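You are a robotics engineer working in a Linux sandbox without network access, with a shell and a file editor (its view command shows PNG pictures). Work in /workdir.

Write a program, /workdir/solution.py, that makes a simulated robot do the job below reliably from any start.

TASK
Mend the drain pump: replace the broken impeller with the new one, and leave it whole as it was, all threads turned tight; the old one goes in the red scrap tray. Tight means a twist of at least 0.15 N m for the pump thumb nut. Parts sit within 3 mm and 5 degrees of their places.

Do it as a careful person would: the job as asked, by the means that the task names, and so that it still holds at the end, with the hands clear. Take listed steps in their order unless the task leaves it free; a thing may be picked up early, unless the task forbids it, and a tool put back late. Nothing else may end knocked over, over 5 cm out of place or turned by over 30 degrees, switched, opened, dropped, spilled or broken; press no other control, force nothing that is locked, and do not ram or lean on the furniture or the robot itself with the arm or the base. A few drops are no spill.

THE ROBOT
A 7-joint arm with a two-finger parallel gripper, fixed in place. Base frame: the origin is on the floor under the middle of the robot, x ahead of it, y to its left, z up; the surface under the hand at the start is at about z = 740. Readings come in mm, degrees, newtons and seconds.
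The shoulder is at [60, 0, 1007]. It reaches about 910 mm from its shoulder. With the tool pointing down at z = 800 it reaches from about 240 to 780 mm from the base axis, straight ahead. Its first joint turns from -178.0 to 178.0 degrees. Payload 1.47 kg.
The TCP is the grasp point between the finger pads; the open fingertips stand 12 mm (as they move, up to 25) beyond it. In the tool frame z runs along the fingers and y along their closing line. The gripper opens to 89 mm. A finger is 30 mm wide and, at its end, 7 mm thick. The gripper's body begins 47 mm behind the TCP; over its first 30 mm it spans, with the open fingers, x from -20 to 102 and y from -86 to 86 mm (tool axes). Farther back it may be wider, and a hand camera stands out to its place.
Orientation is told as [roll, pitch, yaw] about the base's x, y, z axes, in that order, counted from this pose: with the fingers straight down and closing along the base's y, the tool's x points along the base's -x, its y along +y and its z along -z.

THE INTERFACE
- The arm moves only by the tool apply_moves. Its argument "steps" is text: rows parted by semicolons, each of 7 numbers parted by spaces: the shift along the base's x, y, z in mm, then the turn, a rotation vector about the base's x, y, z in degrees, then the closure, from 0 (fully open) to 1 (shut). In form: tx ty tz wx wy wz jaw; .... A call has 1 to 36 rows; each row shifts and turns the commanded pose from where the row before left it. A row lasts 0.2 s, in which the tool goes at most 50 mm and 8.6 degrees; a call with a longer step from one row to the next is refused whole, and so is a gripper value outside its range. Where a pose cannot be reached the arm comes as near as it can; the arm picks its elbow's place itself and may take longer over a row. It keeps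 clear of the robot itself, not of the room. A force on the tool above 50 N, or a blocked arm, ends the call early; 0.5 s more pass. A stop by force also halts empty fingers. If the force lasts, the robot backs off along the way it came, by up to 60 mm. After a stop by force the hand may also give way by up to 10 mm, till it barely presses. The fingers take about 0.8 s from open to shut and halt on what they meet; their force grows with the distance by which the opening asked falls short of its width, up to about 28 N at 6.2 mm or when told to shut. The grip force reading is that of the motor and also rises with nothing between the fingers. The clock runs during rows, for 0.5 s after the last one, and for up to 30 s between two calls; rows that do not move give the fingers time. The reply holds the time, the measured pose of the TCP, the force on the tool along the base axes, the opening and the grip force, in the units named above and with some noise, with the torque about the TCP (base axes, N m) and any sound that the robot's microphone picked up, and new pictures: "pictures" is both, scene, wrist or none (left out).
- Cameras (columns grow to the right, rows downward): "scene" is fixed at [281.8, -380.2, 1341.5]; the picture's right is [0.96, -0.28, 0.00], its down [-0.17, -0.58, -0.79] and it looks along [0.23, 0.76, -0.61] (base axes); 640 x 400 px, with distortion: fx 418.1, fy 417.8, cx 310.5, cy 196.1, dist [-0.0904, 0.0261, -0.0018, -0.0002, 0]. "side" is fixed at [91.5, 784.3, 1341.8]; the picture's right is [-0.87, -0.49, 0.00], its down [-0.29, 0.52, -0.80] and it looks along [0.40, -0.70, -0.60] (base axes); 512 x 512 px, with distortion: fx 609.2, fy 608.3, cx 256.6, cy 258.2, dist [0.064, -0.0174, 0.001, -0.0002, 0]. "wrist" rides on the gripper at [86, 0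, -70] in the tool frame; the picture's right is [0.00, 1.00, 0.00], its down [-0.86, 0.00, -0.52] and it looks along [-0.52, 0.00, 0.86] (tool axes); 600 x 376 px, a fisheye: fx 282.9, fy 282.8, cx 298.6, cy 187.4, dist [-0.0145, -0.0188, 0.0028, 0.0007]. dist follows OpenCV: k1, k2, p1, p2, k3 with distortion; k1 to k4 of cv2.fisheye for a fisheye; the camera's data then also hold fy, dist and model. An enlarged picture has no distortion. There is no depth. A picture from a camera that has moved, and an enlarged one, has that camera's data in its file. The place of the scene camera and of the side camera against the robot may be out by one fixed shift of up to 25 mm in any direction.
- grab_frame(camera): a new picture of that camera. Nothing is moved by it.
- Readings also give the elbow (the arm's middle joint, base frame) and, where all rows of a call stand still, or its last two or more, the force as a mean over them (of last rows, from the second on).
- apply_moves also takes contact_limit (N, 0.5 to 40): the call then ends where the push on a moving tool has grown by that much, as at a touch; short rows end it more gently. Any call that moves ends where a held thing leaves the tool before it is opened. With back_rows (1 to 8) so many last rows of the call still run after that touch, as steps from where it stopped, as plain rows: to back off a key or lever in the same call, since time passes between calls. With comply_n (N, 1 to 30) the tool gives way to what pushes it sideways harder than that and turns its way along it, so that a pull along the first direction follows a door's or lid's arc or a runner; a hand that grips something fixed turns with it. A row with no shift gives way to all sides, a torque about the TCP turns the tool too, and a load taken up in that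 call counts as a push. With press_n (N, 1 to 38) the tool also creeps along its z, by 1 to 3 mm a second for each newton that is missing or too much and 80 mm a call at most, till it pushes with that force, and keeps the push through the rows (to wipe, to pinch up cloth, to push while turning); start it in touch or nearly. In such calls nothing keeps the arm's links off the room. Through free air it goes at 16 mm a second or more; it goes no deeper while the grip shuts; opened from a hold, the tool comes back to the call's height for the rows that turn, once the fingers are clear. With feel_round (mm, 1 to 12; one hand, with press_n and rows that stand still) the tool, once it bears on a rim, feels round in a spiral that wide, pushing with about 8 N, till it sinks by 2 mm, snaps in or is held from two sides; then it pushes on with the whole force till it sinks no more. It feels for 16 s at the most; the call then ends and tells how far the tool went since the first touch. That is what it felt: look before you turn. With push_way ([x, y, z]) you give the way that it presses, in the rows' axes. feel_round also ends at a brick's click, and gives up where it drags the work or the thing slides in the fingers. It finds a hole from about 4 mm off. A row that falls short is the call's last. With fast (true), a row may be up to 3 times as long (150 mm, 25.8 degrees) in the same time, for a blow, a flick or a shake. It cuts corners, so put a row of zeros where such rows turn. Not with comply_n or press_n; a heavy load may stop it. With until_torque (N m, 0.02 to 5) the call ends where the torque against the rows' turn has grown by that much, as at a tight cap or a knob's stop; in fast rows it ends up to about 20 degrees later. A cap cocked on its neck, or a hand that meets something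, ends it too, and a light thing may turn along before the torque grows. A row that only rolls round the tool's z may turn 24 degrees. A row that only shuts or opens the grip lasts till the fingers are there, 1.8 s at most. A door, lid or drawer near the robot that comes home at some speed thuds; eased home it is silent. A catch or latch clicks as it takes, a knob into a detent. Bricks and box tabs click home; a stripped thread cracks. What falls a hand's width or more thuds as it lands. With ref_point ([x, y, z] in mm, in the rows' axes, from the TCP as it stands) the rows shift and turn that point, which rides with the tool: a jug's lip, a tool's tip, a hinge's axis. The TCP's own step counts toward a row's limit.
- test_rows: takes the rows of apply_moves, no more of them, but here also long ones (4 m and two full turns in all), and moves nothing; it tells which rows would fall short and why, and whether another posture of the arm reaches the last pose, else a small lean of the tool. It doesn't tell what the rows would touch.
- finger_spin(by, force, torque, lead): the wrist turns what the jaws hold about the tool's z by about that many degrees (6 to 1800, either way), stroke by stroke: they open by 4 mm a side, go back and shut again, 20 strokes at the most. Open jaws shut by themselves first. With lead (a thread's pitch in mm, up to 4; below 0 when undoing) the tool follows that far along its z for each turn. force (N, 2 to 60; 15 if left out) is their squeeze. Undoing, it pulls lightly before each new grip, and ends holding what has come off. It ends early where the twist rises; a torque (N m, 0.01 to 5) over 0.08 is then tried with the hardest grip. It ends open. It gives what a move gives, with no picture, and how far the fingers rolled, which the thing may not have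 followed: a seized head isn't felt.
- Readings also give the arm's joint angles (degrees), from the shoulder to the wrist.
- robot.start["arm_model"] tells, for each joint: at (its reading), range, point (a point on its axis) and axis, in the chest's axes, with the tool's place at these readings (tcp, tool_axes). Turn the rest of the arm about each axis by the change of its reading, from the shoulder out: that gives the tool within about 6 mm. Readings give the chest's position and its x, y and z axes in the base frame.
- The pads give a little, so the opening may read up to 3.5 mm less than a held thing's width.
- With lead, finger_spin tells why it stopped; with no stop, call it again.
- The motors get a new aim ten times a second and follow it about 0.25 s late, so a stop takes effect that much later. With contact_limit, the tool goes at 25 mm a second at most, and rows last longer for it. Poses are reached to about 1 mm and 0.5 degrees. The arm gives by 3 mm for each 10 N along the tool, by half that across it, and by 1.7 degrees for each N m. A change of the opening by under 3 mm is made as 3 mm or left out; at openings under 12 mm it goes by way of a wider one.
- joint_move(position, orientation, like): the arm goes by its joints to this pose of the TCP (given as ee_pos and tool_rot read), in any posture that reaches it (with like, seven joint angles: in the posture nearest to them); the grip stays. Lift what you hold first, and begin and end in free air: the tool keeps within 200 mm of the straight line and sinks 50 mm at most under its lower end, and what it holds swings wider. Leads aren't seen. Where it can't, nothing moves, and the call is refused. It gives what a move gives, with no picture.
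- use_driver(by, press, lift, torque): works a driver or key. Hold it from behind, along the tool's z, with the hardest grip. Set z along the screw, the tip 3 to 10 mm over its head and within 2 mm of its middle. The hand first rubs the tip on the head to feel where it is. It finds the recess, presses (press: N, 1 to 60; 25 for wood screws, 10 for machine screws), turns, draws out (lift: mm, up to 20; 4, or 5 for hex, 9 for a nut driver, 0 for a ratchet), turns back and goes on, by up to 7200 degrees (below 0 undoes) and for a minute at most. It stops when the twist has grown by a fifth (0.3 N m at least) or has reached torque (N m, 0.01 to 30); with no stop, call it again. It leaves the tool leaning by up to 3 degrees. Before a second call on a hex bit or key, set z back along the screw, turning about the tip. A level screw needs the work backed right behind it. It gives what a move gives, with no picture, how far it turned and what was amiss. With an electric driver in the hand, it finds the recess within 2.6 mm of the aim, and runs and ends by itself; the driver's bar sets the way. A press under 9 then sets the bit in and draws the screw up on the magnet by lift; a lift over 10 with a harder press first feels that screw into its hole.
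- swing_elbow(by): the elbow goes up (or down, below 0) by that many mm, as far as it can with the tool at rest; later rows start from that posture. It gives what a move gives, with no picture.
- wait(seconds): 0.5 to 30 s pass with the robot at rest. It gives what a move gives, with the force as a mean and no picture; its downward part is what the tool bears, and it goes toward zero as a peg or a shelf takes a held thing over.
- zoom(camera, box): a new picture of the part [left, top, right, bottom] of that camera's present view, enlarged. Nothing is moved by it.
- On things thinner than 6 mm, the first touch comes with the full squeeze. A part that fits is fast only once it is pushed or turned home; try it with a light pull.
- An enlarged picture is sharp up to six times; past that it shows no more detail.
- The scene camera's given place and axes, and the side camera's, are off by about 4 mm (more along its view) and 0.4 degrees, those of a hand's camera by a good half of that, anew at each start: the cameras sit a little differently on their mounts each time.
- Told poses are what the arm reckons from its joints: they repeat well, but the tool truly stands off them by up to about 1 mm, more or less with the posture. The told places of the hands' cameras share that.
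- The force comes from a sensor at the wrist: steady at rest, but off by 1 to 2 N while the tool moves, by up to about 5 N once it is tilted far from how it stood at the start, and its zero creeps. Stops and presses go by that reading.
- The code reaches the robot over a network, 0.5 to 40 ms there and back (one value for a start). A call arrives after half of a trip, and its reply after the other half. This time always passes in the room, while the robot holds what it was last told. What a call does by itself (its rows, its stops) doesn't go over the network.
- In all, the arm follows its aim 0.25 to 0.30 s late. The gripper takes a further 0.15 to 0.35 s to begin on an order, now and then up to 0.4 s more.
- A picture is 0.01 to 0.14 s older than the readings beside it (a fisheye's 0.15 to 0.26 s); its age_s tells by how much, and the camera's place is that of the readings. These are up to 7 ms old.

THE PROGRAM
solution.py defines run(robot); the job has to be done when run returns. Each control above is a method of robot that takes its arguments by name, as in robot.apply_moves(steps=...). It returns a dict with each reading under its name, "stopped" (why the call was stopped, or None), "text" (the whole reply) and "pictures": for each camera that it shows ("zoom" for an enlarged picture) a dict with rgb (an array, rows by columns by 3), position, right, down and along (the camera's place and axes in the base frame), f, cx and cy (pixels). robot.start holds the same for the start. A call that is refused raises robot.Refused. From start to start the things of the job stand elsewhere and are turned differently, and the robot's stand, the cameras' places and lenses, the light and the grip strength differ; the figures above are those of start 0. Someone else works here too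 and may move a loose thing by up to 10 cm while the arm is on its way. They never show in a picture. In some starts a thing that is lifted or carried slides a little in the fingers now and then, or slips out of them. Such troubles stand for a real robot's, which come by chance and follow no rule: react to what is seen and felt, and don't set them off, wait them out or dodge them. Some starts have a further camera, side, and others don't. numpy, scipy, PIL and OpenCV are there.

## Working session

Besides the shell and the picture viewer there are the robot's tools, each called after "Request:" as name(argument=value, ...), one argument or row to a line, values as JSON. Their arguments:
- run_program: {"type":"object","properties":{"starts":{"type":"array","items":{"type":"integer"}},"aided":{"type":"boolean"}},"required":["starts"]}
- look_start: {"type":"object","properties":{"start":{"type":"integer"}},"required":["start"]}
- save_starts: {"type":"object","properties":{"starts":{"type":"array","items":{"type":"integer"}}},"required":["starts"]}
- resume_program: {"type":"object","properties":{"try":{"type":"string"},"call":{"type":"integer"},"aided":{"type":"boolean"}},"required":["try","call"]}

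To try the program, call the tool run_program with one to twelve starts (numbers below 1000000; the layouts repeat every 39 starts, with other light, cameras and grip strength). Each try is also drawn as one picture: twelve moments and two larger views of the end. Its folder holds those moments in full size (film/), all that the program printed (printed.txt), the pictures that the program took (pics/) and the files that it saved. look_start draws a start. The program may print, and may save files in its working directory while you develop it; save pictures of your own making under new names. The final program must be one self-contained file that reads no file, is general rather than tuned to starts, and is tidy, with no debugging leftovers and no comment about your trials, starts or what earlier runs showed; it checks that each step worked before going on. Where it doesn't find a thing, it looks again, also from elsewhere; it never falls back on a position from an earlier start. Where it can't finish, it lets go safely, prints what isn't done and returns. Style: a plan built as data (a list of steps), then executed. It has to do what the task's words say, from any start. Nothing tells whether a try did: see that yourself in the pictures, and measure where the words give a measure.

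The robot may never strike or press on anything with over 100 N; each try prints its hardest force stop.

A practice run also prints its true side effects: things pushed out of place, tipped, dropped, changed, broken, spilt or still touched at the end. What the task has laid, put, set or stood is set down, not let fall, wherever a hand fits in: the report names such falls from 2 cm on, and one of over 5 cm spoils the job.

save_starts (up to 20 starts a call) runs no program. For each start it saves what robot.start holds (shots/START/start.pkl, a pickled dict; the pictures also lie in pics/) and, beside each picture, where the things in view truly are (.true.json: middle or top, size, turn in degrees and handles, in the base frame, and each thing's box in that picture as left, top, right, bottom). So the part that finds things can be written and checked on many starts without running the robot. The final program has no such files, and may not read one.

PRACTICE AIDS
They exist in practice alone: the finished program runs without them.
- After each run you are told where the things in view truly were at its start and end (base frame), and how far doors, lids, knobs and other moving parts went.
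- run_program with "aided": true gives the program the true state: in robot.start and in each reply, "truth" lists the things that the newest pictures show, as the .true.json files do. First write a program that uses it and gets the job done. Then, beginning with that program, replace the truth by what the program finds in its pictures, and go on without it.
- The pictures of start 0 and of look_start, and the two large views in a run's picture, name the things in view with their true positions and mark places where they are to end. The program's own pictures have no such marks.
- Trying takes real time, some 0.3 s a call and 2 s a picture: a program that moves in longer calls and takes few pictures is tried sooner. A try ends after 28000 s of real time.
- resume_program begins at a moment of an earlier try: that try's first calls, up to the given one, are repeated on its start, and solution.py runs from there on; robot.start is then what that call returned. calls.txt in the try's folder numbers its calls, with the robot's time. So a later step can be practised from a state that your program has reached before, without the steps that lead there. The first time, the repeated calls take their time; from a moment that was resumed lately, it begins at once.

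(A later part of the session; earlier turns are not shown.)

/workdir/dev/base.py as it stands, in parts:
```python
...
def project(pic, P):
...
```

Request:
run_program(
  starts=[1,2,3,4],
  aided=true,
)

```text
start 1: the program ran to its end; ended at 10 s after 7 calls; force stops 0; side effects: none; picture: runs/014_start1/film.png
truly, at the start (base frame, mm): pump motor middle [590.0, 324.0, 797.0], turned -86.0 degrees; pump housing middle [578.0, 323.0, 818.0], turned -86.0 degrees; pump cover middle [590.0, 324.0, 851.0], turned -86.0 degrees; new impeller middle [627.0, 560.0, 755.0], turned 49.0 degrees; pump thumb nut middle [586.0, 374.0, 850.0], turned -86.0 degrees; pump thumb nut middle [594.0, 274.0, 850.0], turned -86.0 degrees; red scrap tray top [682.0, 147.0, 744.0], turned -96.0 degrees
truly, at the end (base frame, mm): pump motor middle [590.0, 324.0, 797.0], turned -86.0 degrees; pump housing middle [578.0, 323.0, 818.0], turned -86.0 degrees; pump cover middle [590.0, 324.0, 851.0], turned -86.0 degrees; new impeller middle [627.0, 560.0, 755.0], turned 49.0 degrees; pump thumb nut middle [586.0, 374.0, 850.0], turned -86.0 degrees; pump thumb nut middle [594.0, 274.0, 850.0], turned -86.0 degrees; red scrap tray top [682.0, 147.0, 744.0], turned -96.0 degrees; red scrap tray middle [682.0, 147.0, 747.0], turned -96.0 degrees
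go t 0.8 p [378.0, 376.7, 1086.1] r [-0.1, 0.0, 0.0] F [-0.1, 0.2, -0.1] T [-0.02, -0.01, 0.0] op 88.8 0.1 stop None
go t 3.8 p [450.1, 149.5, 1100.5] r [0.1, 0.3, -90.3] F [0.3, 0.1, 0.4] T [0.0, 0.03, 0.0] op 88.8 0.1 stop None
[31.6, -11.9, -9.5, 107.5, -1.7, 84.0, -67.2] [56.0, -11.8, 1303.9]
go t 6.6 p [449.8, 419.6, 1101.9] r [0.2, 0.0, -60.0] F [-0.3, 0.0, 0.8] T [0.01, -0.05, -0.01] op 88.8 0.1 stop None
[43.7, 21.5, 4.8, 66.8, -1.8, 91.6, -71.9] [170.1, 111.2, 1259.9]
go t 9.6 p [480.3, 299.1, 1100.8] r [0.1, 0.0, -150.0] F [0.2, 0.1, 0.3] T [-0.03, 0.03, -0.01] op 88.8 0.0 stop None
[40.9, 8.2, -6.0, 85.1, 0.8, 86.8, 4.9] [134.0, 57.1, 1290.0]

start 2: the program ran to its end; ended at 6 s after 7 calls; force stops 0; side effects: none; picture: runs/014_start2/film.png
truly, at the start (base frame, mm): pump motor middle [527.0, 365.0, 797.0], turned -139.0 degrees; pump housing middle [519.0, 375.0, 818.0], turned -139.0 degrees; pump cover middle [527.0, 366.0, 851.0], turned -139.0 degrees; new impeller middle [600.0, 654.0, 755.0], turned -34.0 degrees; pump thumb nut middle [565.0, 399.0, 850.0], turned -139.0 degrees; pump thumb nut middle [490.0, 332.0, 850.0], turned -139.0 degrees; red scrap tray top [543.0, 133.0, 744.0], turned -112.0 degrees; red scrap tray middle [543.0, 133.0, 747.0], turned -112.0 degrees
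truly, at the end (base frame, mm): pump motor middle [527.0, 365.0, 797.0], turned -139.0 degrees; pump housing middle [519.0, 375.0, 818.0], turned -139.0 degrees; pump cover middle [527.0, 366.0, 851.0], turned -139.0 degrees; new impeller middle [600.0, 654.0, 755.0], turned -34.0 degrees; pump thumb nut middle [565.0, 399.0, 850.0], turned -139.0 degrees; pump thumb nut middle [490.0, 332.0, 850.0], turned -139.0 degrees; red scrap tray top [543.0, 133.0, 744.0], turned -112.0 degrees; red scrap tray middle [543.0, 133.0, 747.0], turned -112.0 degrees
go t 0.8 p [455.9, -78.4, 1080.0] r [0.1, -0.1, 0.0] F [-0.2, 0.1, -0.3] T [-0.02, -0.02, 0.0] op 88.9 0.1 stop None
go t 3.7 p [452.7, 59.8, 1092.5] r [-0.1, 0.0, -54.2] F [0.3, 0.3, -0.2] T [-0.04, 0.05, 0.0] op 88.9 0.0 stop None
[-133.3, -96.0, 25.1, 102.0, 78.3, 154.4, 175.2] [280.0, 200.0, 1023.9]
go t 5.2 p [452.7, 63.8, 1092.0] r [-0.1, 0.0, -53.7] F [0.5, 0.3, 0.1] T [-0.05, 0.08, 0.0] op 88.9 0.2 stop None
[-133.7, -96.5, 24.4, 102.0, 79.0, 155.3, 175.1] [280.0, 198.9, 1021.0]
go t 6.0 p [452.7, 63.8, 1092.1] r [-0.1, 0.0, -53.7] F [0.4, 0.4, 0.0] T [-0.06, 0.08, 0.0] op 88.9 0.0 stop None
[-133.7, -96.5, 24.3, 102.0, 79.0, 155.3, 175.1] [280.1, 200.2, 1020.8]

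start 3: the program ran to its end; ended at 9 s after 7 calls; force stops 0; side effects: none; picture: runs/014_start3/film.png
truly, at the start (base frame, mm): pump motor middle [579.0, 344.0, 797.0], turned -113.0 degrees; pump housing middle [568.0, 349.0, 818.0], turned -113.0 degrees; pump cover middle [579.0, 344.0, 851.0], turned -113.0 degrees; new impeller middle [625.0, 594.0, 755.0], turned 8.0 degrees; pump thumb nut middle [599.0, 390.0, 850.0], turned -113.0 degrees; pump thumb nut middle [560.0, 298.0, 850.0], turned -113.0 degrees; red scrap tray top [580.0, 135.0, 744.0], turned -57.0 degrees; red scrap tray middle [580.0, 135.0, 747.0], turned -57.0 degrees
truly, at the end (base frame, mm): pump motor middle [579.0, 344.0, 797.0], turned -113.0 degrees; pump housing middle [568.0, 349.0, 818.0], turned -113.0 degrees; pump cover middle [579.0, 344.0, 851.0], turned -113.0 degrees; new impeller middle [625.0, 594.0, 755.0], turned 8.0 degrees; pump thumb nut middle [599.0, 390.0, 850.0], turned -113.0 degrees; pump thumb nut middle [560.0, 298.0, 850.0], turned -113.0 degrees; red scrap tray top [580.0, 135.0, 744.0], turned -57.0 degrees; red scrap tray middle [580.0, 135.0, 747.0], turned -57.0 degrees
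go t 0.8 p [387.3, -56.7, 1080.5] r [0.0, 0.0, 0.1] F [0.1, -0.1, -0.1] T [0.03, 0.03, -0.01] op 88.9 0.1 stop None
go t 3.8 p [450.0, 149.6, 1100.4] r [0.0, -0.2, -90.0] F [0.1, -0.2, -0.4] T [0.03, 0.05, -0.01] op 88.9 0.0 stop None
[56.0, -13.5, -30.2, 107.1, -6.9, 84.8, -62.9] [67.9, -35.2, 1302.0]
go t 5.8 p [450.5, 419.0, 1100.9] r [-0.1, 0.0, -60.1] F [0.7, 0.1, 0.3] T [-0.01, 0.08, -0.02] op 88.9 0.0 stop None
[63.4, 23.2, -23.6, 66.2, 9.1, 92.5, -78.0] [149.9, 133.2, 1257.0]
go t 8.7 p [479.3, 299.6, 1100.5] r [-0.2, 0.0, -150.1] F [0.0, 0.1, -0.1] T [0.0, 0.03, -0.01] op 88.9 0.1 stop None
[65.4, 9.4, -33.7, 85.4, 5.4, 86.8, 1.9] [124.1, 69.9, 1289.0]

start 4: the program ran to its end; ended at 9 s after 7 calls; force stops 0; side effects: none; picture: runs/014_start4/film.png
truly, at the start (base frame, mm): pump motor middle [479.0, 298.0, 797.0], turned -61.0 degrees; pump housing middle [468.0, 292.0, 818.0], turned -61.0 degrees; pump cover middle [479.0, 298.0, 851.0], turned -61.0 degrees; new impeller middle [448.0, 605.0, 755.0], turned -43.0 degrees; pump thumb nut middle [455.0, 341.0, 850.0], turned -61.0 degrees; pump thumb nut middle [503.0, 254.0, 850.0], turned -61.0 degrees; red scrap tray top [535.0, 90.0, 744.0], turned -86.0 degrees; red scrap tray middle [535.0, 90.0, 747.0], turned -86.0 degrees
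truly, at the end (base frame, mm): pump motor middle [479.0, 298.0, 797.0], turned -61.0 degrees; pump housing middle [468.0, 292.0, 818.0], turned -61.0 degrees; pump cover middle [479.0, 298.0, 851.0], turned -61.0 degrees; new impeller middle [448.0, 605.0, 755.0], turned -43.0 degrees; pump thumb nut middle [455.0, 341.0, 850.0], turned -61.0 degrees; pump thumb nut middle [503.0, 254.0, 850.0], turned -61.0 degrees; red scrap tray top [535.0, 90.0, 744.0], turned -86.0 degrees; leaflet middle [748.0, 375.0, 873.0], turned -96.0 degrees; red scrap tray middle [535.0, 90.0, 747.0], turned -86.0 degrees
go t 0.8 p [382.1, 86.6, 1086.1] r [0.0, 0.0, 0.0] F [0.0, 0.0, 0.0] T [0.0, 0.0, 0.0] op 88.7 0.2 stop None
go t 3.7 p [450.1, 150.6, 1099.3] r [-0.1, 0.1, -90.1] F [-0.1, 0.0, -0.1] T [-0.01, -0.01, 0.0] op 88.7 0.0 stop None
[52.8, -13.0, -27.6, 107.2, -5.9, 84.4, -63.5] [67.0, -30.9, 1303.1]
go t 5.7 p [451.3, 420.1, 1100.0] r [-0.2, -0.3, -59.9] F [0.0, 0.0, 0.4] T [-0.01, -0.02, 0.0] op 88.7 0.1 stop None
[61.0, 23.1, -20.0, 65.9, 7.4, 92.5, -77.3] [153.0, 132.0, 1257.2]
go t 8.7 p [480.0, 300.0, 1099.1] r [-0.1, 0.0, -150.1] F [0.2, -0.1, 0.0] T [0.01, 0.03, 0.0] op 88.7 0.1 stop None
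[62.2, 9.2, -30.0, 85.3, 4.7, 86.6, 2.3] [125.9, 69.0, 1289.0]
```

```bash
cd /workdir; cat > dev/base2.py <<'E'
import numpy as np, cv2, pickle, json
from scipy.spatial.transform import Rotation as Rot
R0 = np.diag([-1., 1., -1.])
def wrap(a, period=360.): return (a + period / 2) % period - period / 2
def attitude(yaw, lean): return Rot.from_rotvec([lean[0], lean[1], 0], degrees=True) * Rot.from_euler('z', yaw, degrees=True)
def split(R, near):
    z = R.apply([0, 0, 1]); ax = np.cross([0, 0, 1], z); s = np.linalg.norm(ax)
    lean = ax / max(s, 1e-12) * np.degrees(np.arctan2(s, z[2]))
    yaw = np.degrees((Rot.from_rotvec(lean, degrees=True).inv() * R).as_rotvec()[2])
    return near + wrap(yaw - near), lean[:2]
def lean_to(direction, t):
    d = np.radians(direction); return t * np.array([np.sin(d), -np.cos(d)])
class Arm:
    def __init__(s, robot):
        s.r = robot; s.last = robot.start; s.jaw = 1 - s.last['opening'] / 89
        p = s.last['ee_pos']
        s.yaw = np.degrees(np.arctan2(p[1], p[0] - 60)) - 180 - s.last['joint angles'][6]
        s.jaw = min(1, max(0, s.jaw)) if s.last['finger_force'] < 5 else 1
        s.sync()
    def sync(s):
        s.p = np.array(s.last['ee_pos'], float)
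        s.yaw, s.lean = split(Rot.from_euler('xyz', s.last['tool_rot'], degrees=True), s.yaw)
    def send(s, rows, **kw):
        for i in range(0, len(rows), 36):
            s.last = s.r.apply_moves(steps='; '.join(' '.join('%.4f' % v for v in r) for r in rows[i:i + 36]), **kw)
            if s.last['stopped']: break
        return s.last
    def go(s, p=None, yaw=None, lean=None, jaw=None, step=45., hold=0, **kw):
        p = s.p if p is None else np.array(p, float)
        yaw = s.yaw if yaw is None else yaw
        lean = s.lean if lean is None else np.array(lean, float)
        if jaw is not None: s.jaw = jaw
        rows = []
        if abs(yaw - s.yaw) > 60 and np.linalg.norm(s.lean) < 1:
            n = int(np.ceil(abs(yaw - s.yaw) / 23.9)); ax = attitude(s.yaw, s.lean).apply([0, 0, 1])
            rows += [[0, 0, 0, *(ax * (yaw - s.yaw) / n), s.jaw]] * n; s.yaw = yaw
        n = max(1, int(np.ceil(max(np.linalg.norm(p - s.p) / step, np.hypot(yaw - s.yaw, np.linalg.norm(lean - s.lean)) / 8))))
        Rs = [attitude(s.yaw + (yaw - s.yaw) * k / n, s.lean + (lean - s.lean) * k / n) for k in range(n + 1)]
        rows += [[*((p - s.p) / n), *(b * a.inv()).as_rotvec(degrees=True), s.jaw] for a, b in zip(Rs, Rs[1:])]
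        s.send(rows + [[0] * 6 + [s.jaw]] * hold, **kw)
        s.p, s.yaw, s.lean = p, yaw, lean
        if s.last['stopped']: s.sync()
        s.log('go'); return s.last
    def log(s, tag):
        l = s.last
        print(tag, 't', l['time'], 'p', l['ee_pos'], 'r', l['tool_rot'], 'F', l['contact_force'], 'T', l['wrist_torque'], 'op', l['opening'], 'j', [round(x) for x in l['joint angles']], l['stopped'] or '')
    def save(s, name, rep, cam):
        pic = rep['pictures'][cam]
        pic.update(ee_pos=s.last['ee_pos'], tool_rot=s.last['tool_rot'], opening=s.last['opening'], truth=rep.get('truth'))
        pickle.dump(pic, open(name + '.pkl', 'wb'))
        return pic
    def shot(s, name, cam='wrist'):
        s.pic = s.save(name, s.r.grab_frame(camera=cam), cam); return s.pic
    def zoom(s, name, P, radius):
        R = Rot.from_euler('xyz', s.last['tool_rot'], degrees=True).as_matrix() @ R0
        cam = dict(s.r.start['pictures'].get('wrist') or {'f':282.9,'fy':282.8,'cx':298.6,'cy':187.4,'dist':[-0.0145,-0.0188,0.0028,0.0007],'model':'fisheye'})
        cam.update(position=np.array(s.last['ee_pos']) + R @ [86, 0, -70], right=R @ [0, 1, 0], down=R @ [-.857, 0, -.515], along=R @ [-.515, 0, .857])
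        u, v = project(cam, P)[0]; h = 283 * np.arctan(radius / np.linalg.norm(np.array(P) - cam['position']))
        box = [max(0, u - h), max(0, v - h), min(600, u + h), min(376, v + h)]
        return s.save(name, s.r.zoom(camera='wrist', box=[int(round(b)) for b in box]), 'zoom')
E
sed -n '/^def project/,/^def box_at/p' dev/base.py | head -n -1 >> dev/base2.py
sed -n '/^def tr(/,/^def rows/p' dev/base.py | head -n -1 >> dev/base2.py
sed -n '/^def brief/,$p' dev/base.py >> dev/base2.py
cat dev/base2.py - > solution.py <<'E'
def run(robot):
    a = Arm(robot)
    T = {}
    def keep(r):
        for t in r.get('truth') or []:
            if 'centre' in t: T[t['name'] + (str(np.round(np.array(t['centre']) / 30)) if 'nut' in t['name'] else '')] = t
    keep(robot.start)
    a.go([a.p[0], a.p[1], max(a.p[2], 1080)])
    for i, p in enumerate([[470, 80, 1090], [470, 310, 1090], [450, 520, 1090]]):
        a.go(p, -180, lean_to(0, 15), hold=2)
        keep(a.shot('s%d' % i))
    t = T['pump cover']; c = np.array(t['centre'])
    az = np.degrees(np.arctan2(c[1], c[0]-60))
    for i, y in enumerate([-290, -200, -110, -20]):
        a.go([c[0], c[1], 930 if i else 1000], y + az - 30, [0, 0])
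        a.go([c[0], c[1], 930], hold=2)
        keep(a.zoom('p%d' % i, c - [0, 0, 30], 105))
    json.dump(list(T.values()), open('truth.json', 'w'))
E
```

```text
(no output)
```

Request:
run_program(
  starts=[0,2,8,31],
  aided=true,
)

```text
start 0: the program ran to its end; ended at 23 s after 19 calls; force stops 0; side effects: none; picture: runs/015_start0/film.png
truly, at the start (base frame, mm): pump motor middle [523.0, 233.0, 797.0], turned -46.0 degrees; pump housing middle [514.0, 224.0, 818.0], turned -46.0 degrees; pump cover middle [523.0, 233.0, 851.0], turned -46.0 degrees; new impeller middle [449.0, 479.0, 755.0], turned 124.0 degrees; pump thumb nut middle [488.0, 269.0, 850.0], turned -46.0 degrees; pump thumb nut middle [558.0, 197.0, 850.0], turned -46.0 degrees; red scrap tray top [466.0, 45.0, 744.0], turned -84.0 degrees; parts tray middle [435.0, 483.0, 747.0], turned -86.0 degrees; leaflet middle [737.0, 191.0, 873.0], turned -89.0 degrees; red scrap tray middle [466.0, 45.0, 747.0], turned -84.0 degrees
truly, at the end (base frame, mm): pump motor middle [523.0, 233.0, 797.0], turned -46.0 degrees; pump housing middle [514.0, 224.0, 818.0], turned -46.0 degrees; pump cover middle [523.0, 233.0, 851.0], turned -46.0 degrees; new impeller middle [449.0, 479.0, 755.0], turned 124.0 degrees; pump thumb nut middle [488.0, 269.0, 850.0], turned -46.0 degrees; pump thumb nut middle [558.0, 197.0, 850.0], turned -46.0 degrees; red scrap tray top [466.0, 45.0, 744.0], turned -84.0 degrees; leaflet middle [737.0, 191.0, 873.0], turned -89.0 degrees; red scrap tray middle [466.0, 45.0, 747.0], turned -84.0 degrees; parts tray middle [435.0, 483.0, 747.0], turned -86.0 degrees
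go t 0.8 p [429.3, 316.6, 1079.2] r [-0.1, 0.1, -0.1] F [0.1, 0.1, -0.1] T [-0.01, 0.02, 0.0] op 88.8 j [38, 2, 2, 97, 0, 82, -139] 
go t 4.6 p [469.1, 79.8, 1089.8] r [0.2, 15.0, -179.9] F [0.2, 0.1, 0.1] T [0.0, 0.02, 0.0] op 88.8 j [29, -24, -13, 124, -11, 66, 20] 
go t 6.9 p [469.7, 309.8, 1090.6] r [0.2, 15.0, -179.9] F [0.1, 0.1, 0.1] T [-0.01, 0.01, 0.0] op 88.8 j [36, -2, 5, 103, -10, 68, 44] 
go t 8.9 p [450.1, 519.6, 1090.6] r [0.3, 15.0, -179.9] F [0.1, 0.0, 0.2] T [-0.01, 0.03, 0.0] op 88.8 j [53, 32, 8, 55, -17, 85, 60] 
go t 12.6 p [523.2, 232.8, 1000.2] r [0.1, 0.0, 66.6] F [0.1, -0.1, -0.1] T [0.0, 0.02, 0.01] op 88.8 j [36, 8, -10, 101, 2, 70, 139] 
go t 14.0 p [522.9, 233.5, 930.4] r [0.1, 0.0, 66.8] F [0.1, 0.0, 0.1] T [0.01, 0.02, 0.0] op 88.8 j [36, 11, -10, 109, 2, 60, 138] 
go t 15.7 p [523.0, 233.3, 930.2] r [0.2, 0.1, 157.0] F [0.1, 0.0, 0.1] T [0.0, 0.02, -0.01] op 88.8 j [28, 11, -1, 109, 0, 60, 50] 
go t 16.9 p [523.0, 233.3, 930.2] r [0.2, 0.0, 156.8] F [0.1, 0.1, 0.1] T [-0.01, 0.02, -0.01] op 88.8 j [28, 11, -1, 109, 0, 60, 50] 
go t 18.5 p [523.1, 233.7, 930.2] r [0.2, 0.0, -113.4] F [0.2, 0.2, 0.1] T [-0.02, 0.03, 0.0] op 88.8 j [20, 11, 7, 110, -2, 59, -39] 
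go t 19.7 p [523.1, 233.7, 930.1] r [0.2, 0.0, -113.3] F [0.0, 0.1, 0.1] T [-0.01, 0.01, 0.0] op 88.8 j [20, 11, 7, 110, -2, 59, -39] 
go t 21.4 p [523.6, 232.9, 930.4] r [0.3, 0.1, -23.2] F [0.1, 0.2, 0.0] T [-0.03, 0.01, 0.01] op 88.8 j [12, 11, 15, 110, -3, 59, -128] 
go t 22.6 p [523.5, 232.9, 930.4] r [0.3, 0.1, -23.3] F [0.0, 0.1, 0.1] T [-0.02, 0.0, 0.01] op 88.8 j [12, 11, 15, 110, -3, 59, -128]

start 2: the program ran to its end; ended at 21 s after 19 calls; force stops 0; side effects: none; picture: runs/015_start2/film.png
truly, at the start (base frame, mm): pump motor middle [527.0, 365.0, 797.0], turned -139.0 degrees; pump housing middle [519.0, 375.0, 818.0], turned -139.0 degrees; pump cover middle [527.0, 366.0, 851.0], turned -139.0 degrees; new impeller middle [600.0, 654.0, 755.0], turned -34.0 degrees; pump thumb nut middle [565.0, 399.0, 850.0], turned -139.0 degrees; pump thumb nut middle [490.0, 332.0, 850.0], turned -139.0 degrees; red scrap tray top [543.0, 133.0, 744.0], turned -112.0 degrees; red scrap tray middle [543.0, 133.0, 747.0], turned -112.0 degrees
truly, at the end (base frame, mm): pump motor middle [527.0, 365.0, 797.0], turned -139.0 degrees; pump housing middle [519.0, 375.0, 818.0], turned -139.0 degrees; pump cover middle [527.0, 366.0, 851.0], turned -139.0 degrees; new impeller middle [600.0, 654.0, 755.0], turned -34.0 degrees; pump thumb nut middle [565.0, 399.0, 850.0], turned -139.0 degrees; pump thumb nut middle [490.0, 332.0, 850.0], turned -139.0 degrees; red scrap tray top [543.0, 133.0, 744.0], turned -112.0 degrees; red scrap tray middle [543.0, 133.0, 747.0], turned -112.0 degrees; parts tray middle [604.0, 639.0, 747.0], turned -92.0 degrees; leaflet middle [853.0, 309.0, 873.0], turned -93.0 degrees
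go t 0.8 p [455.8, -78.4, 1079.4] r [0.1, -0.1, 0.0] F [0.0, 0.0, -0.2] T [0.0, -0.01, 0.0] op 88.9 j [-40, -16, 24, 114, 7, 81, 163] 
go t 4.1 p [470.4, 80.1, 1089.8] r [0.1, 14.9, -180.0] F [0.3, 0.1, 0.3] T [-0.02, 0.08, 0.0] op 88.9 j [-11, -25, 19, 124, 7, 65, 5] 
go t 6.2 p [470.0, 309.9, 1089.9] r [0.1, 14.9, -180.0] F [0.5, 0.0, 0.4] T [-0.01, 0.1, 0.0] op 88.9 j [-6, -4, 45, 103, -8, 68, 42] 
go t 8.2 p [450.1, 520.1, 1090.0] r [-0.1, 15.1, 180.0] F [0.3, 0.1, 0.4] T [-0.01, 0.08, 0.0] op 88.9 j [34, 38, 44, 55, -39, 90, 69] 
go t 11.3 p [526.9, 366.6, 1000.8] r [-0.1, 0.3, 78.1] F [-0.1, 0.3, 0.2] T [-0.04, 0.0, 0.0] op 88.9 j [13, 28, 34, 79, -16, 78, 149] 
go t 12.7 p [527.0, 366.4, 930.2] r [-0.1, -0.1, 78.1] F [0.1, 0.3, 0.2] T [-0.05, 0.01, 0.01] op 88.9 j [13, 29, 32, 89, -16, 67, 150] 
go t 14.2 p [527.6, 366.3, 930.5] r [-0.3, 0.1, 168.3] F [-0.1, -0.2, 0.3] T [0.02, -0.01, 0.0] op 88.9 j [0, 35, 50, 88, -28, 70, 66] 
go t 15.4 p [527.5, 366.2, 930.5] r [-0.2, 0.1, 168.2] F [-0.1, -0.1, 0.2] T [0.01, -0.02, 0.01] op 88.9 j [0, 35, 50, 88, -28, 70, 67] 
go t 16.9 p [527.8, 366.5, 930.2] r [-0.1, 0.2, -102.0] F [0.4, 0.0, 0.0] T [0.0, 0.06, 0.0] op 88.9 j [-8, 44, 65, 87, -40, 76, -16] 
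go t 18.0 p [527.6, 366.6, 930.3] r [-0.1, 0.2, -102.2] F [0.2, 0.1, 0.0] T [-0.01, 0.04, 0.01] op 88.9 j [-8, 44, 65, 87, -40, 76, -16] 
go t 19.6 p [526.9, 366.0, 930.1] r [0.0, 0.0, -11.9] F [0.2, -0.2, 0.1] T [0.03, 0.03, 0.0] op 88.9 j [-12, 53, 78, 86, -52, 83, -101] 
go t 20.7 p [526.9, 366.0, 930.3] r [0.0, 0.0, -12.1] F [0.1, -0.1, 0.0] T [0.03, 0.01, 0.01] op 88.9 j [-12, 53, 78, 86, -52, 83, -101]

start 8: the program ran to its end; ended at 22 s after 19 calls; force stops 0; side effects: none; picture: runs/015_start8/film.png
truly, at the start (base frame, mm): pump motor middle [692.0, 249.0, 797.0], turned -110.0 degrees; pump housing middle [681.0, 253.0, 818.0], turned -110.0 degrees; pump cover middle [692.0, 249.0, 851.0], turned -110.0 degrees; new impeller middle [677.0, 563.0, 755.0], turned -112.0 degrees; pump thumb nut middle [709.0, 296.0, 850.0], turned -110.0 degrees; pump thumb nut middle [675.0, 202.0, 850.0], turned -110.0 degrees; red scrap tray top [658.0, 28.0, 744.0], turned -77.0 degrees; red scrap tray middle [658.0, 28.0, 747.0], turned -77.0 degrees
truly, at the end (base frame, mm): pump motor middle [692.0, 249.0, 797.0], turned -110.0 degrees; pump housing middle [681.0, 253.0, 818.0], turned -110.0 degrees; pump cover middle [692.0, 249.0, 851.0], turned -110.0 degrees; new impeller middle [677.0, 563.0, 755.0], turned -112.0 degrees; pump thumb nut middle [709.0, 296.0, 850.0], turned -110.0 degrees; pump thumb nut middle [675.0, 202.0, 850.0], turned -110.0 degrees; red scrap tray top [658.0, 28.0, 744.0], turned -77.0 degrees; leaflet middle [894.0, 253.0, 873.0], turned -89.0 degrees; red scrap tray middle [658.0, 28.0, 747.0], turned -77.0 degrees; parts tray middle [623.0, 526.0, 747.0], turned -79.0 degrees
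go t 0.8 p [390.0, -34.5, 1080.3] r [0.0, 0.0, 0.0] F [0.0, -0.2, 0.1] T [0.03, 0.0, 0.0] op 88.8 j [66, -50, -45, 122, -33, 97, -150] 
go t 4.2 p [469.3, 80.3, 1090.5] r [0.0, 14.9, 179.8] F [-0.1, 0.4, 0.4] T [-0.08, 0.01, -0.02] op 88.8 j [24, -24, -9, 124, -8, 65, 18] 
go t 6.4 p [469.8, 309.7, 1090.2] r [0.0, 14.9, 179.8] F [-0.4, -0.2, -0.2] T [0.03, -0.07, 0.01] op 88.8 j [34, -3, 7, 103, -10, 68, 44] 
go t 8.4 p [450.0, 519.4, 1090.1] r [0.1, 14.9, 179.8] F [-0.3, 0.1, -0.4] T [-0.03, -0.06, 0.0] op 88.8 j [50, 32, 14, 56, -21, 86, 62] 
go t 12.0 p [692.0, 248.0, 1000.4] r [-0.1, 0.0, 61.6] F [0.3, -0.3, 0.6] T [0.03, 0.04, 0.0] op 88.8 j [23, 56, -6, 27, 5, 97, 139] 
go t 13.4 p [691.4, 247.6, 929.6] r [-0.1, 0.0, 61.6] F [0.0, -0.4, 0.4] T [0.05, 0.0, 0.0] op 88.8 j [25, 48, -7, 54, 5, 79, 138] 
go t 15.0 p [691.4, 247.6, 929.8] r [0.0, 0.1, 151.6] F [-0.3, 0.1, -0.1] T [-0.01, -0.04, -0.02] op 88.8 j [18, 47, 7, 54, -5, 79, 52] 
go t 16.1 p [691.4, 247.8, 929.8] r [0.0, 0.1, 151.5] F [-0.2, 0.2, 0.0] T [-0.03, -0.02, -0.01] op 88.8 j [18, 47, 7, 54, -5, 79, 52] 
go t 17.8 p [691.1, 247.6, 929.4] r [0.0, 0.0, -118.3] F [-0.1, -0.1, 0.2] T [0.01, -0.02, -0.01] op 88.8 j [11, 49, 21, 54, -16, 80, -34] 
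go t 18.9 p [691.2, 247.7, 929.6] r [0.0, 0.0, -118.5] F [-0.2, -0.1, 0.2] T [0.02, -0.02, -0.01] op 88.8 j [11, 49, 21, 54, -16, 80, -34] 
go t 20.5 p [692.0, 247.8, 930.5] r [0.2, 0.1, -28.6] F [-0.2, -0.2, 0.5] T [0.03, -0.03, -0.01] op 88.8 j [5, 51, 34, 53, -26, 82, -120] 
go t 21.7 p [692.0, 247.8, 930.4] r [0.2, 0.1, -28.7] F [-0.2, -0.1, 0.3] T [0.0, -0.04, 0.0] op 88.8 j [5, 51, 34, 53, -26, 82, -120]

start 31: the program ran to its end; ended at 20 s after 19 calls; force stops 0; side effects: none; picture: runs/015_start31/film.png
truly, at the start (base frame, mm): pump motor middle [532.0, 390.0, 797.0], turned -68.0 degrees; pump housing middle [520.0, 385.0, 818.0], turned -68.0 degrees; pump cover middle [532.0, 390.0, 851.0], turned -68.0 degrees; new impeller middle [577.0, 687.0, 755.0], turned 117.0 degrees; pump thumb nut middle [514.0, 436.0, 850.0], turned -68.0 degrees; pump thumb nut middle [551.0, 343.0, 850.0], turned -68.0 degrees; red scrap tray top [582.0, 168.0, 744.0], turned -106.0 degrees; red scrap tray middle [582.0, 168.0, 747.0], turned -106.0 degrees
truly, at the end (base frame, mm): pump motor middle [532.0, 390.0, 797.0], turned -68.0 degrees; pump housing middle [520.0, 385.0, 818.0], turned -68.0 degrees; pump cover middle [532.0, 390.0, 851.0], turned -68.0 degrees; new impeller middle [577.0, 687.0, 755.0], turned 117.0 degrees; pump thumb nut middle [514.0, 436.0, 850.0], turned -68.0 degrees; pump thumb nut middle [551.0, 343.0, 850.0], turned -68.0 degrees; red scrap tray top [582.0, 168.0, 744.0], turned -106.0 degrees; red scrap tray middle [582.0, 168.0, 747.0], turned -106.0 degrees; parts tray middle [581.0, 688.0, 747.0], turned -107.0 degrees; leaflet middle [880.0, 415.0, 873.0], turned -90.0 degrees
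go t 0.8 p [384.6, 77.3, 1079.8] r [0.0, -0.1, 0.0] F [0.0, 0.2, 0.0] T [-0.01, 0.01, -0.01] op 88.8 j [68, -39, -38, 124, -23, 89, -143] 
go t 3.7 p [469.9, 80.1, 1090.2] r [0.0, 14.9, -179.9] F [-0.1, -0.1, 0.2] T [0.0, -0.02, 0.01] op 88.8 j [25, -24, -10, 124, -9, 65, 18] 
go t 5.8 p [470.0, 311.0, 1090.2] r [0.0, 15.0, -179.8] F [-0.2, -0.1, -0.1] T [0.01, -0.03, 0.0] op 88.8 j [33, -2, 8, 103, -10, 68, 44] 
go t 7.8 p [450.4, 520.3, 1089.7] r [0.1, 15.0, -179.8] F [0.0, -0.3, -0.2] T [0.03, -0.03, 0.0] op 88.8 j [49, 33, 15, 56, -21, 86, 62] 
go t 10.9 p [532.2, 390.2, 1000.7] r [0.0, 0.1, 79.6] F [-0.5, 0.2, 0.0] T [-0.03, -0.07, -0.01] op 88.8 j [40, 28, 0, 73, 0, 79, 140] 
go t 12.3 p [531.8, 389.6, 930.1] r [0.0, 0.1, 79.6] F [0.3, 0.2, 0.2] T [-0.02, 0.04, -0.02] op 88.8 j [40, 30, 0, 83, 0, 68, 140] 
go t 13.8 p [532.0, 389.9, 930.8] r [0.0, 0.1, 169.7] F [0.0, 0.1, -0.2] T [-0.02, 0.01, -0.01] op 88.8 j [29, 30, 14, 83, -8, 68, 54] 
go t 15.0 p [532.2, 389.7, 930.7] r [0.0, 0.1, 169.5] F [0.2, 0.3, 0.0] T [-0.04, 0.03, 0.0] op 88.8 j [29, 30, 14, 83, -7, 68, 54] 
go t 16.5 p [531.7, 390.1, 930.0] r [0.1, 0.0, -100.4] F [-0.3, 0.3, -0.1] T [-0.03, -0.05, -0.01] op 88.8 j [19, 32, 28, 83, -16, 69, -31] 
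go t 17.6 p [531.8, 390.0, 930.0] r [0.1, 0.0, -100.5] F [-0.4, 0.4, -0.1] T [-0.05, -0.05, -0.01] op 88.8 j [19, 32, 28, 83, -16, 69, -31] 
go t 19.2 p [532.1, 389.6, 929.9] r [0.3, -0.1, -10.6] F [-0.2, 0.1, -0.2] T [-0.01, -0.03, 0.0] op 88.8 j [8, 36, 43, 82, -25, 71, -115] 
go t 20.3 p [532.1, 389.6, 930.0] r [0.3, -0.1, -10.7] F [-0.1, 0.2, 0.0] T [-0.01, -0.02, 0.0] op 88.8 j [9, 36, 43, 82, -25, 71, -115]
```

```bash
cd /workdir; ls; ls dev runs runs/015*; cat solution.py; cat dev/mont.py
```

```text
dev
pics
runs
shots
solution.py
start0
view
dev:
base.py
base2.py
mont.py

runs:
003_start0
004_start0
005_start0
006_start0
007_start0
008_start0
009_start0
010_start0
011_start0
012_start0
013_start0
014_start1
014_start2
014_start3
014_start4
015_start0
015_start2
015_start31
015_start8

runs/015_start0:
calls.txt
film
film.png
p0.pkl
p1.pkl
p2.pkl
p3.pkl
pics
printed.txt
s0.pkl
s1.pkl
s2.pkl
solution.py
truth.json

runs/015_start2:
calls.txt
film
film.png
p0.pkl
p1.pkl
p2.pkl
p3.pkl
pics
printed.txt
s0.pkl
s1.pkl
s2.pkl
solution.py
truth.json

runs/015_start31:
calls.txt
film
film.png
p0.pkl
p1.pkl
p2.pkl
p3.pkl
pics
printed.txt
s0.pkl
s1.pkl
s2.pkl
solution.py
truth.json

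runs/015_start8:
calls.txt
film
film.png
p0.pkl
p1.pkl
p2.pkl
p3.pkl
pics
printed.txt
s0.pkl
s1.pkl
s2.pkl
solution.py
truth.json
import numpy as np, cv2, pickle, json
from scipy.spatial.transform import Rotation as Rot
R0 = np.diag([-1., 1., -1.])
def wrap(a, period=360.): return (a + period / 2) % period - period / 2
def attitude(yaw, lean): return Rot.from_rotvec([lean[0], lean[1], 0], degrees=True) * Rot.from_euler('z', yaw, degrees=True)
def split(R, near):
    z = R.apply([0, 0, 1]); ax = np.cross([0, 0, 1], z); s = np.linalg.norm(ax)
    lean = ax / max(s, 1e-12) * np.degrees(np.arctan2(s, z[2]))
    yaw = np.degrees((Rot.from_rotvec(lean, degrees=True).inv() * R).as_rotvec()[2])
    return near + wrap(yaw - near), lean[:2]
def lean_to(direction, t):
    d = np.radians(direction); return t * np.array([np.sin(d), -np.cos(d)])
class Arm:
    def __init__(s, robot):
        s.r = robot; s.last = robot.start; s.jaw = 1 - s.last['opening'] / 89
        p = s.last['ee_pos']
        s.yaw = np.degrees(np.arctan2(p[1], p[0] - 60)) - 180 - s.last['joint angles'][6]
        s.jaw = min(1, max(0, s.jaw)) if s.last['finger_force'] < 5 else 1
        s.sync()
    def sync(s):
        s.p = np.array(s.last['ee_pos'], float)
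        s.yaw, s.lean = split(Rot.from_euler('xyz', s.last['tool_rot'], degrees=True), s.yaw)
    def send(s, rows, **kw):
        for i in range(0, len(rows), 36):
            s.last = s.r.apply_moves(steps='; '.join(' '.join('%.4f' % v for v in r) for r in rows[i:i + 36]), **kw)
            if s.last['stopped']: break
        return s.last
    def go(s, p=None, yaw=None, lean=None, jaw=None, step=45., hold=0, **kw):
        p = s.p if p is None else np.array(p, float)
        yaw = s.yaw if yaw is None else yaw
        lean = s.lean if lean is None else np.array(lean, float)
        if jaw is not None: s.jaw = jaw
        rows = []
        if abs(yaw - s.yaw) > 60 and np.linalg.norm(s.lean) < 1:
            n = int(np.ceil(abs(yaw - s.yaw) / 23.9)); ax = attitude(s.yaw, s.lean).apply([0, 0, 1])
            rows += [[0, 0, 0, *(ax * (yaw - s.yaw) / n), s.jaw]] * n; s.yaw = yaw
        n = max(1, int(np.ceil(max(np.linalg.norm(p - s.p) / step, np.hypot(yaw - s.yaw, np.linalg.norm(lean - s.lean)) / 8))))
        Rs = [attitude(s.yaw + (yaw - s.yaw) * k / n, s.lean + (lean - s.lean) * k / n) for k in range(n + 1)]
        rows += [[*((p - s.p) / n), *(b * a.inv()).as_rotvec(degrees=True), s.jaw] for a, b in zip(Rs, Rs[1:])]
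        s.send(rows + [[0] * 6 + [s.jaw]] * hold, **kw)
        s.p, s.yaw, s.lean = p, yaw, lean
        if s.last['stopped']: s.sync()
        s.log('go'); return s.last
    def log(s, tag):
        l = s.last
        print(tag, 't', l['time'], 'p', l['ee_pos'], 'r', l['tool_rot'], 'F', l['contact_force'], 'T', l['wrist_torque'], 'op', l['opening'], 'j', [round(x) for x in l['joint angles']], l['stopped'] or '')
    def save(s, name, rep, cam):
        pic = rep['pictures'][cam]
        pic.update(ee_pos=s.last['ee_pos'], tool_rot=s.last['tool_rot'], opening=s.last['opening'], truth=rep.get('truth'))
        pickle.dump(pic, open(name + '.pkl', 'wb'))
        return pic
    def shot(s, name, cam='wrist'):
        s.pic = s.save(name, s.r.grab_frame(camera=cam), cam); return s.pic
    def zoom(s, name, P, radius):
        R = Rot.from_euler('xyz', s.last['tool_rot'], degrees=True).as_matrix() @ R0
        cam = dict(s.r.start['pictures'].get('wrist') or {'f':282.9,'fy':282.8,'cx':298.6,'cy':187.4,'dist':[-0.0145,-0.0188,0.0028,0.0007],'model':'fisheye'})
        cam.update(position=np.array(s.last['ee_pos']) + R @ [86, 0, -70], right=R @ [0, 1, 0], down=R @ [-.857, 0, -.515], along=R @ [-.515, 0, .857])
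        u, v = project(cam, P)[0]; h = 283 * np.arctan(radius / np.linalg.norm(np.array(P) - cam['position']))
        box = [max(0, u - h), max(0, v - h), min(600, u + h), min(376, v + h)]
        return s.save(name, s.r.zoom(camera='wrist', box=[int(round(b)) for b in box]), 'zoom')
def project(pic, P):
    P = np.atleast_2d(np.array(P, float)) - pic['position']
    x, y, z = P @ pic['right'], P @ pic['down'], P @ pic['along']
    m = pic.get('model'); k = pic.get('dist')
    if m == 'fisheye':
        r = np.hypot(x, y); t = np.arctan2(r, z)
        td = t * (1 + k[0] * t**2 + k[1] * t**4 + k[2] * t**6 + k[3] * t**8)
        u, v = x * td / np.maximum(r, 1e-9), y * td / np.maximum(r, 1e-9)
    else:
        u, v = x / z, y / z
        if m == 'radial':
            r2 = u * u + v * v; g = 1 + k[0] * r2 + k[1] * r2**2 + k[4] * r2**3
            u, v = u * g + 2 * k[2] * u * v + k[3] * (r2 + 2 * u * u), v * g + k[2] * (r2 + 2 * v * v) + 2 * k[3] * u * v
    return np.stack([pic['f'] * u + pic['cx'], pic.get('fy', pic['f']) * v + pic['cy']], -1)
def tr(rep, key='pump'):
    print('   TRUE', [(t['name'][-7:], t['centre'], t['yaw'], t['tilt']) for t in rep.get('truth', []) if 'centre' in t and any(k in t['name'] for k in key.split())])
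def brief(r):
    x = [l for l in r['text'].split('\n') if not l.startswith(('time','ee_pos','tool_rot','contact_f','wrist_t','opening','finger_f','joint','elbow','chest'))]
    if x: print('   ', x)
def run(robot):
    a = Arm(robot)
    T = {}
    def keep(r):
        for t in r.get('truth') or []:
            if 'centre' in t: T[t['name'] + (str(np.round(np.array(t['centre']) / 30)) if 'nut' in t['name'] else '')] = t
    keep(robot.start)
    a.go([a.p[0], a.p[1], max(a.p[2], 1080)])
    for i, p in enumerate([[470, 80, 1090], [470, 310, 1090], [450, 520, 1090]]):
        a.go(p, -180, lean_to(0, 15), hold=2)
        keep(a.shot('s%d' % i))
    t = T['pump cover']; c = np.array(t['centre'])
    az = np.degrees(np.arctan2(c[1], c[0]-60))
    for i, y in enumerate([-290, -200, -110, -20]):
        a.go([c[0], c[1], 930 if i else 1000], y + az - 30, [0, 0])
        a.go([c[0], c[1], 930], hold=2)
        keep(a.zoom('p%d' % i, c - [0, 0, 30], 105))
    json.dump(list(T.values()), open('truth.json', 'w'))
import sys, cv2, numpy as np
# mont.py out cols size [rot] files...
out, cols, size = sys.argv[1], int(sys.argv[2]), int(sys.argv[3])
fs = sys.argv[4:]; rot = False
if fs[0]=='rot': rot=True; fs=fs[1:]
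ims=[]
for f in fs:
    im=cv2.imread(f)
    if im is None: continue
    if rot: im=im[::-1,::-1]
    s=size/max(im.shape[:2]); im=cv2.resize(im,None,fx=s,fy=s,interpolation=cv2.INTER_AREA if s<1 else cv2.INTER_CUBIC)
    lab='/'.join(f.split('/')[-2:])[:-4]
    cv2.putText(im,lab,(4,14),0,0.45,(0,255,255),1)
    ims.append(im)
H=max(i.shape[0] for i in ims); W=max(i.shape[1] for i in ims)
ims=[cv2.copyMakeBorder(i,0,H-i.shape[0],0,W-i.shape[1],0) for i in ims]
while len(ims)%cols: ims.append(np.zeros_like(ims[0]))
cv2.imwrite(out,np.vstack([np.hstack(ims[i:i+cols]) for i in range(0,len(ims),cols)]),[1,92])
```

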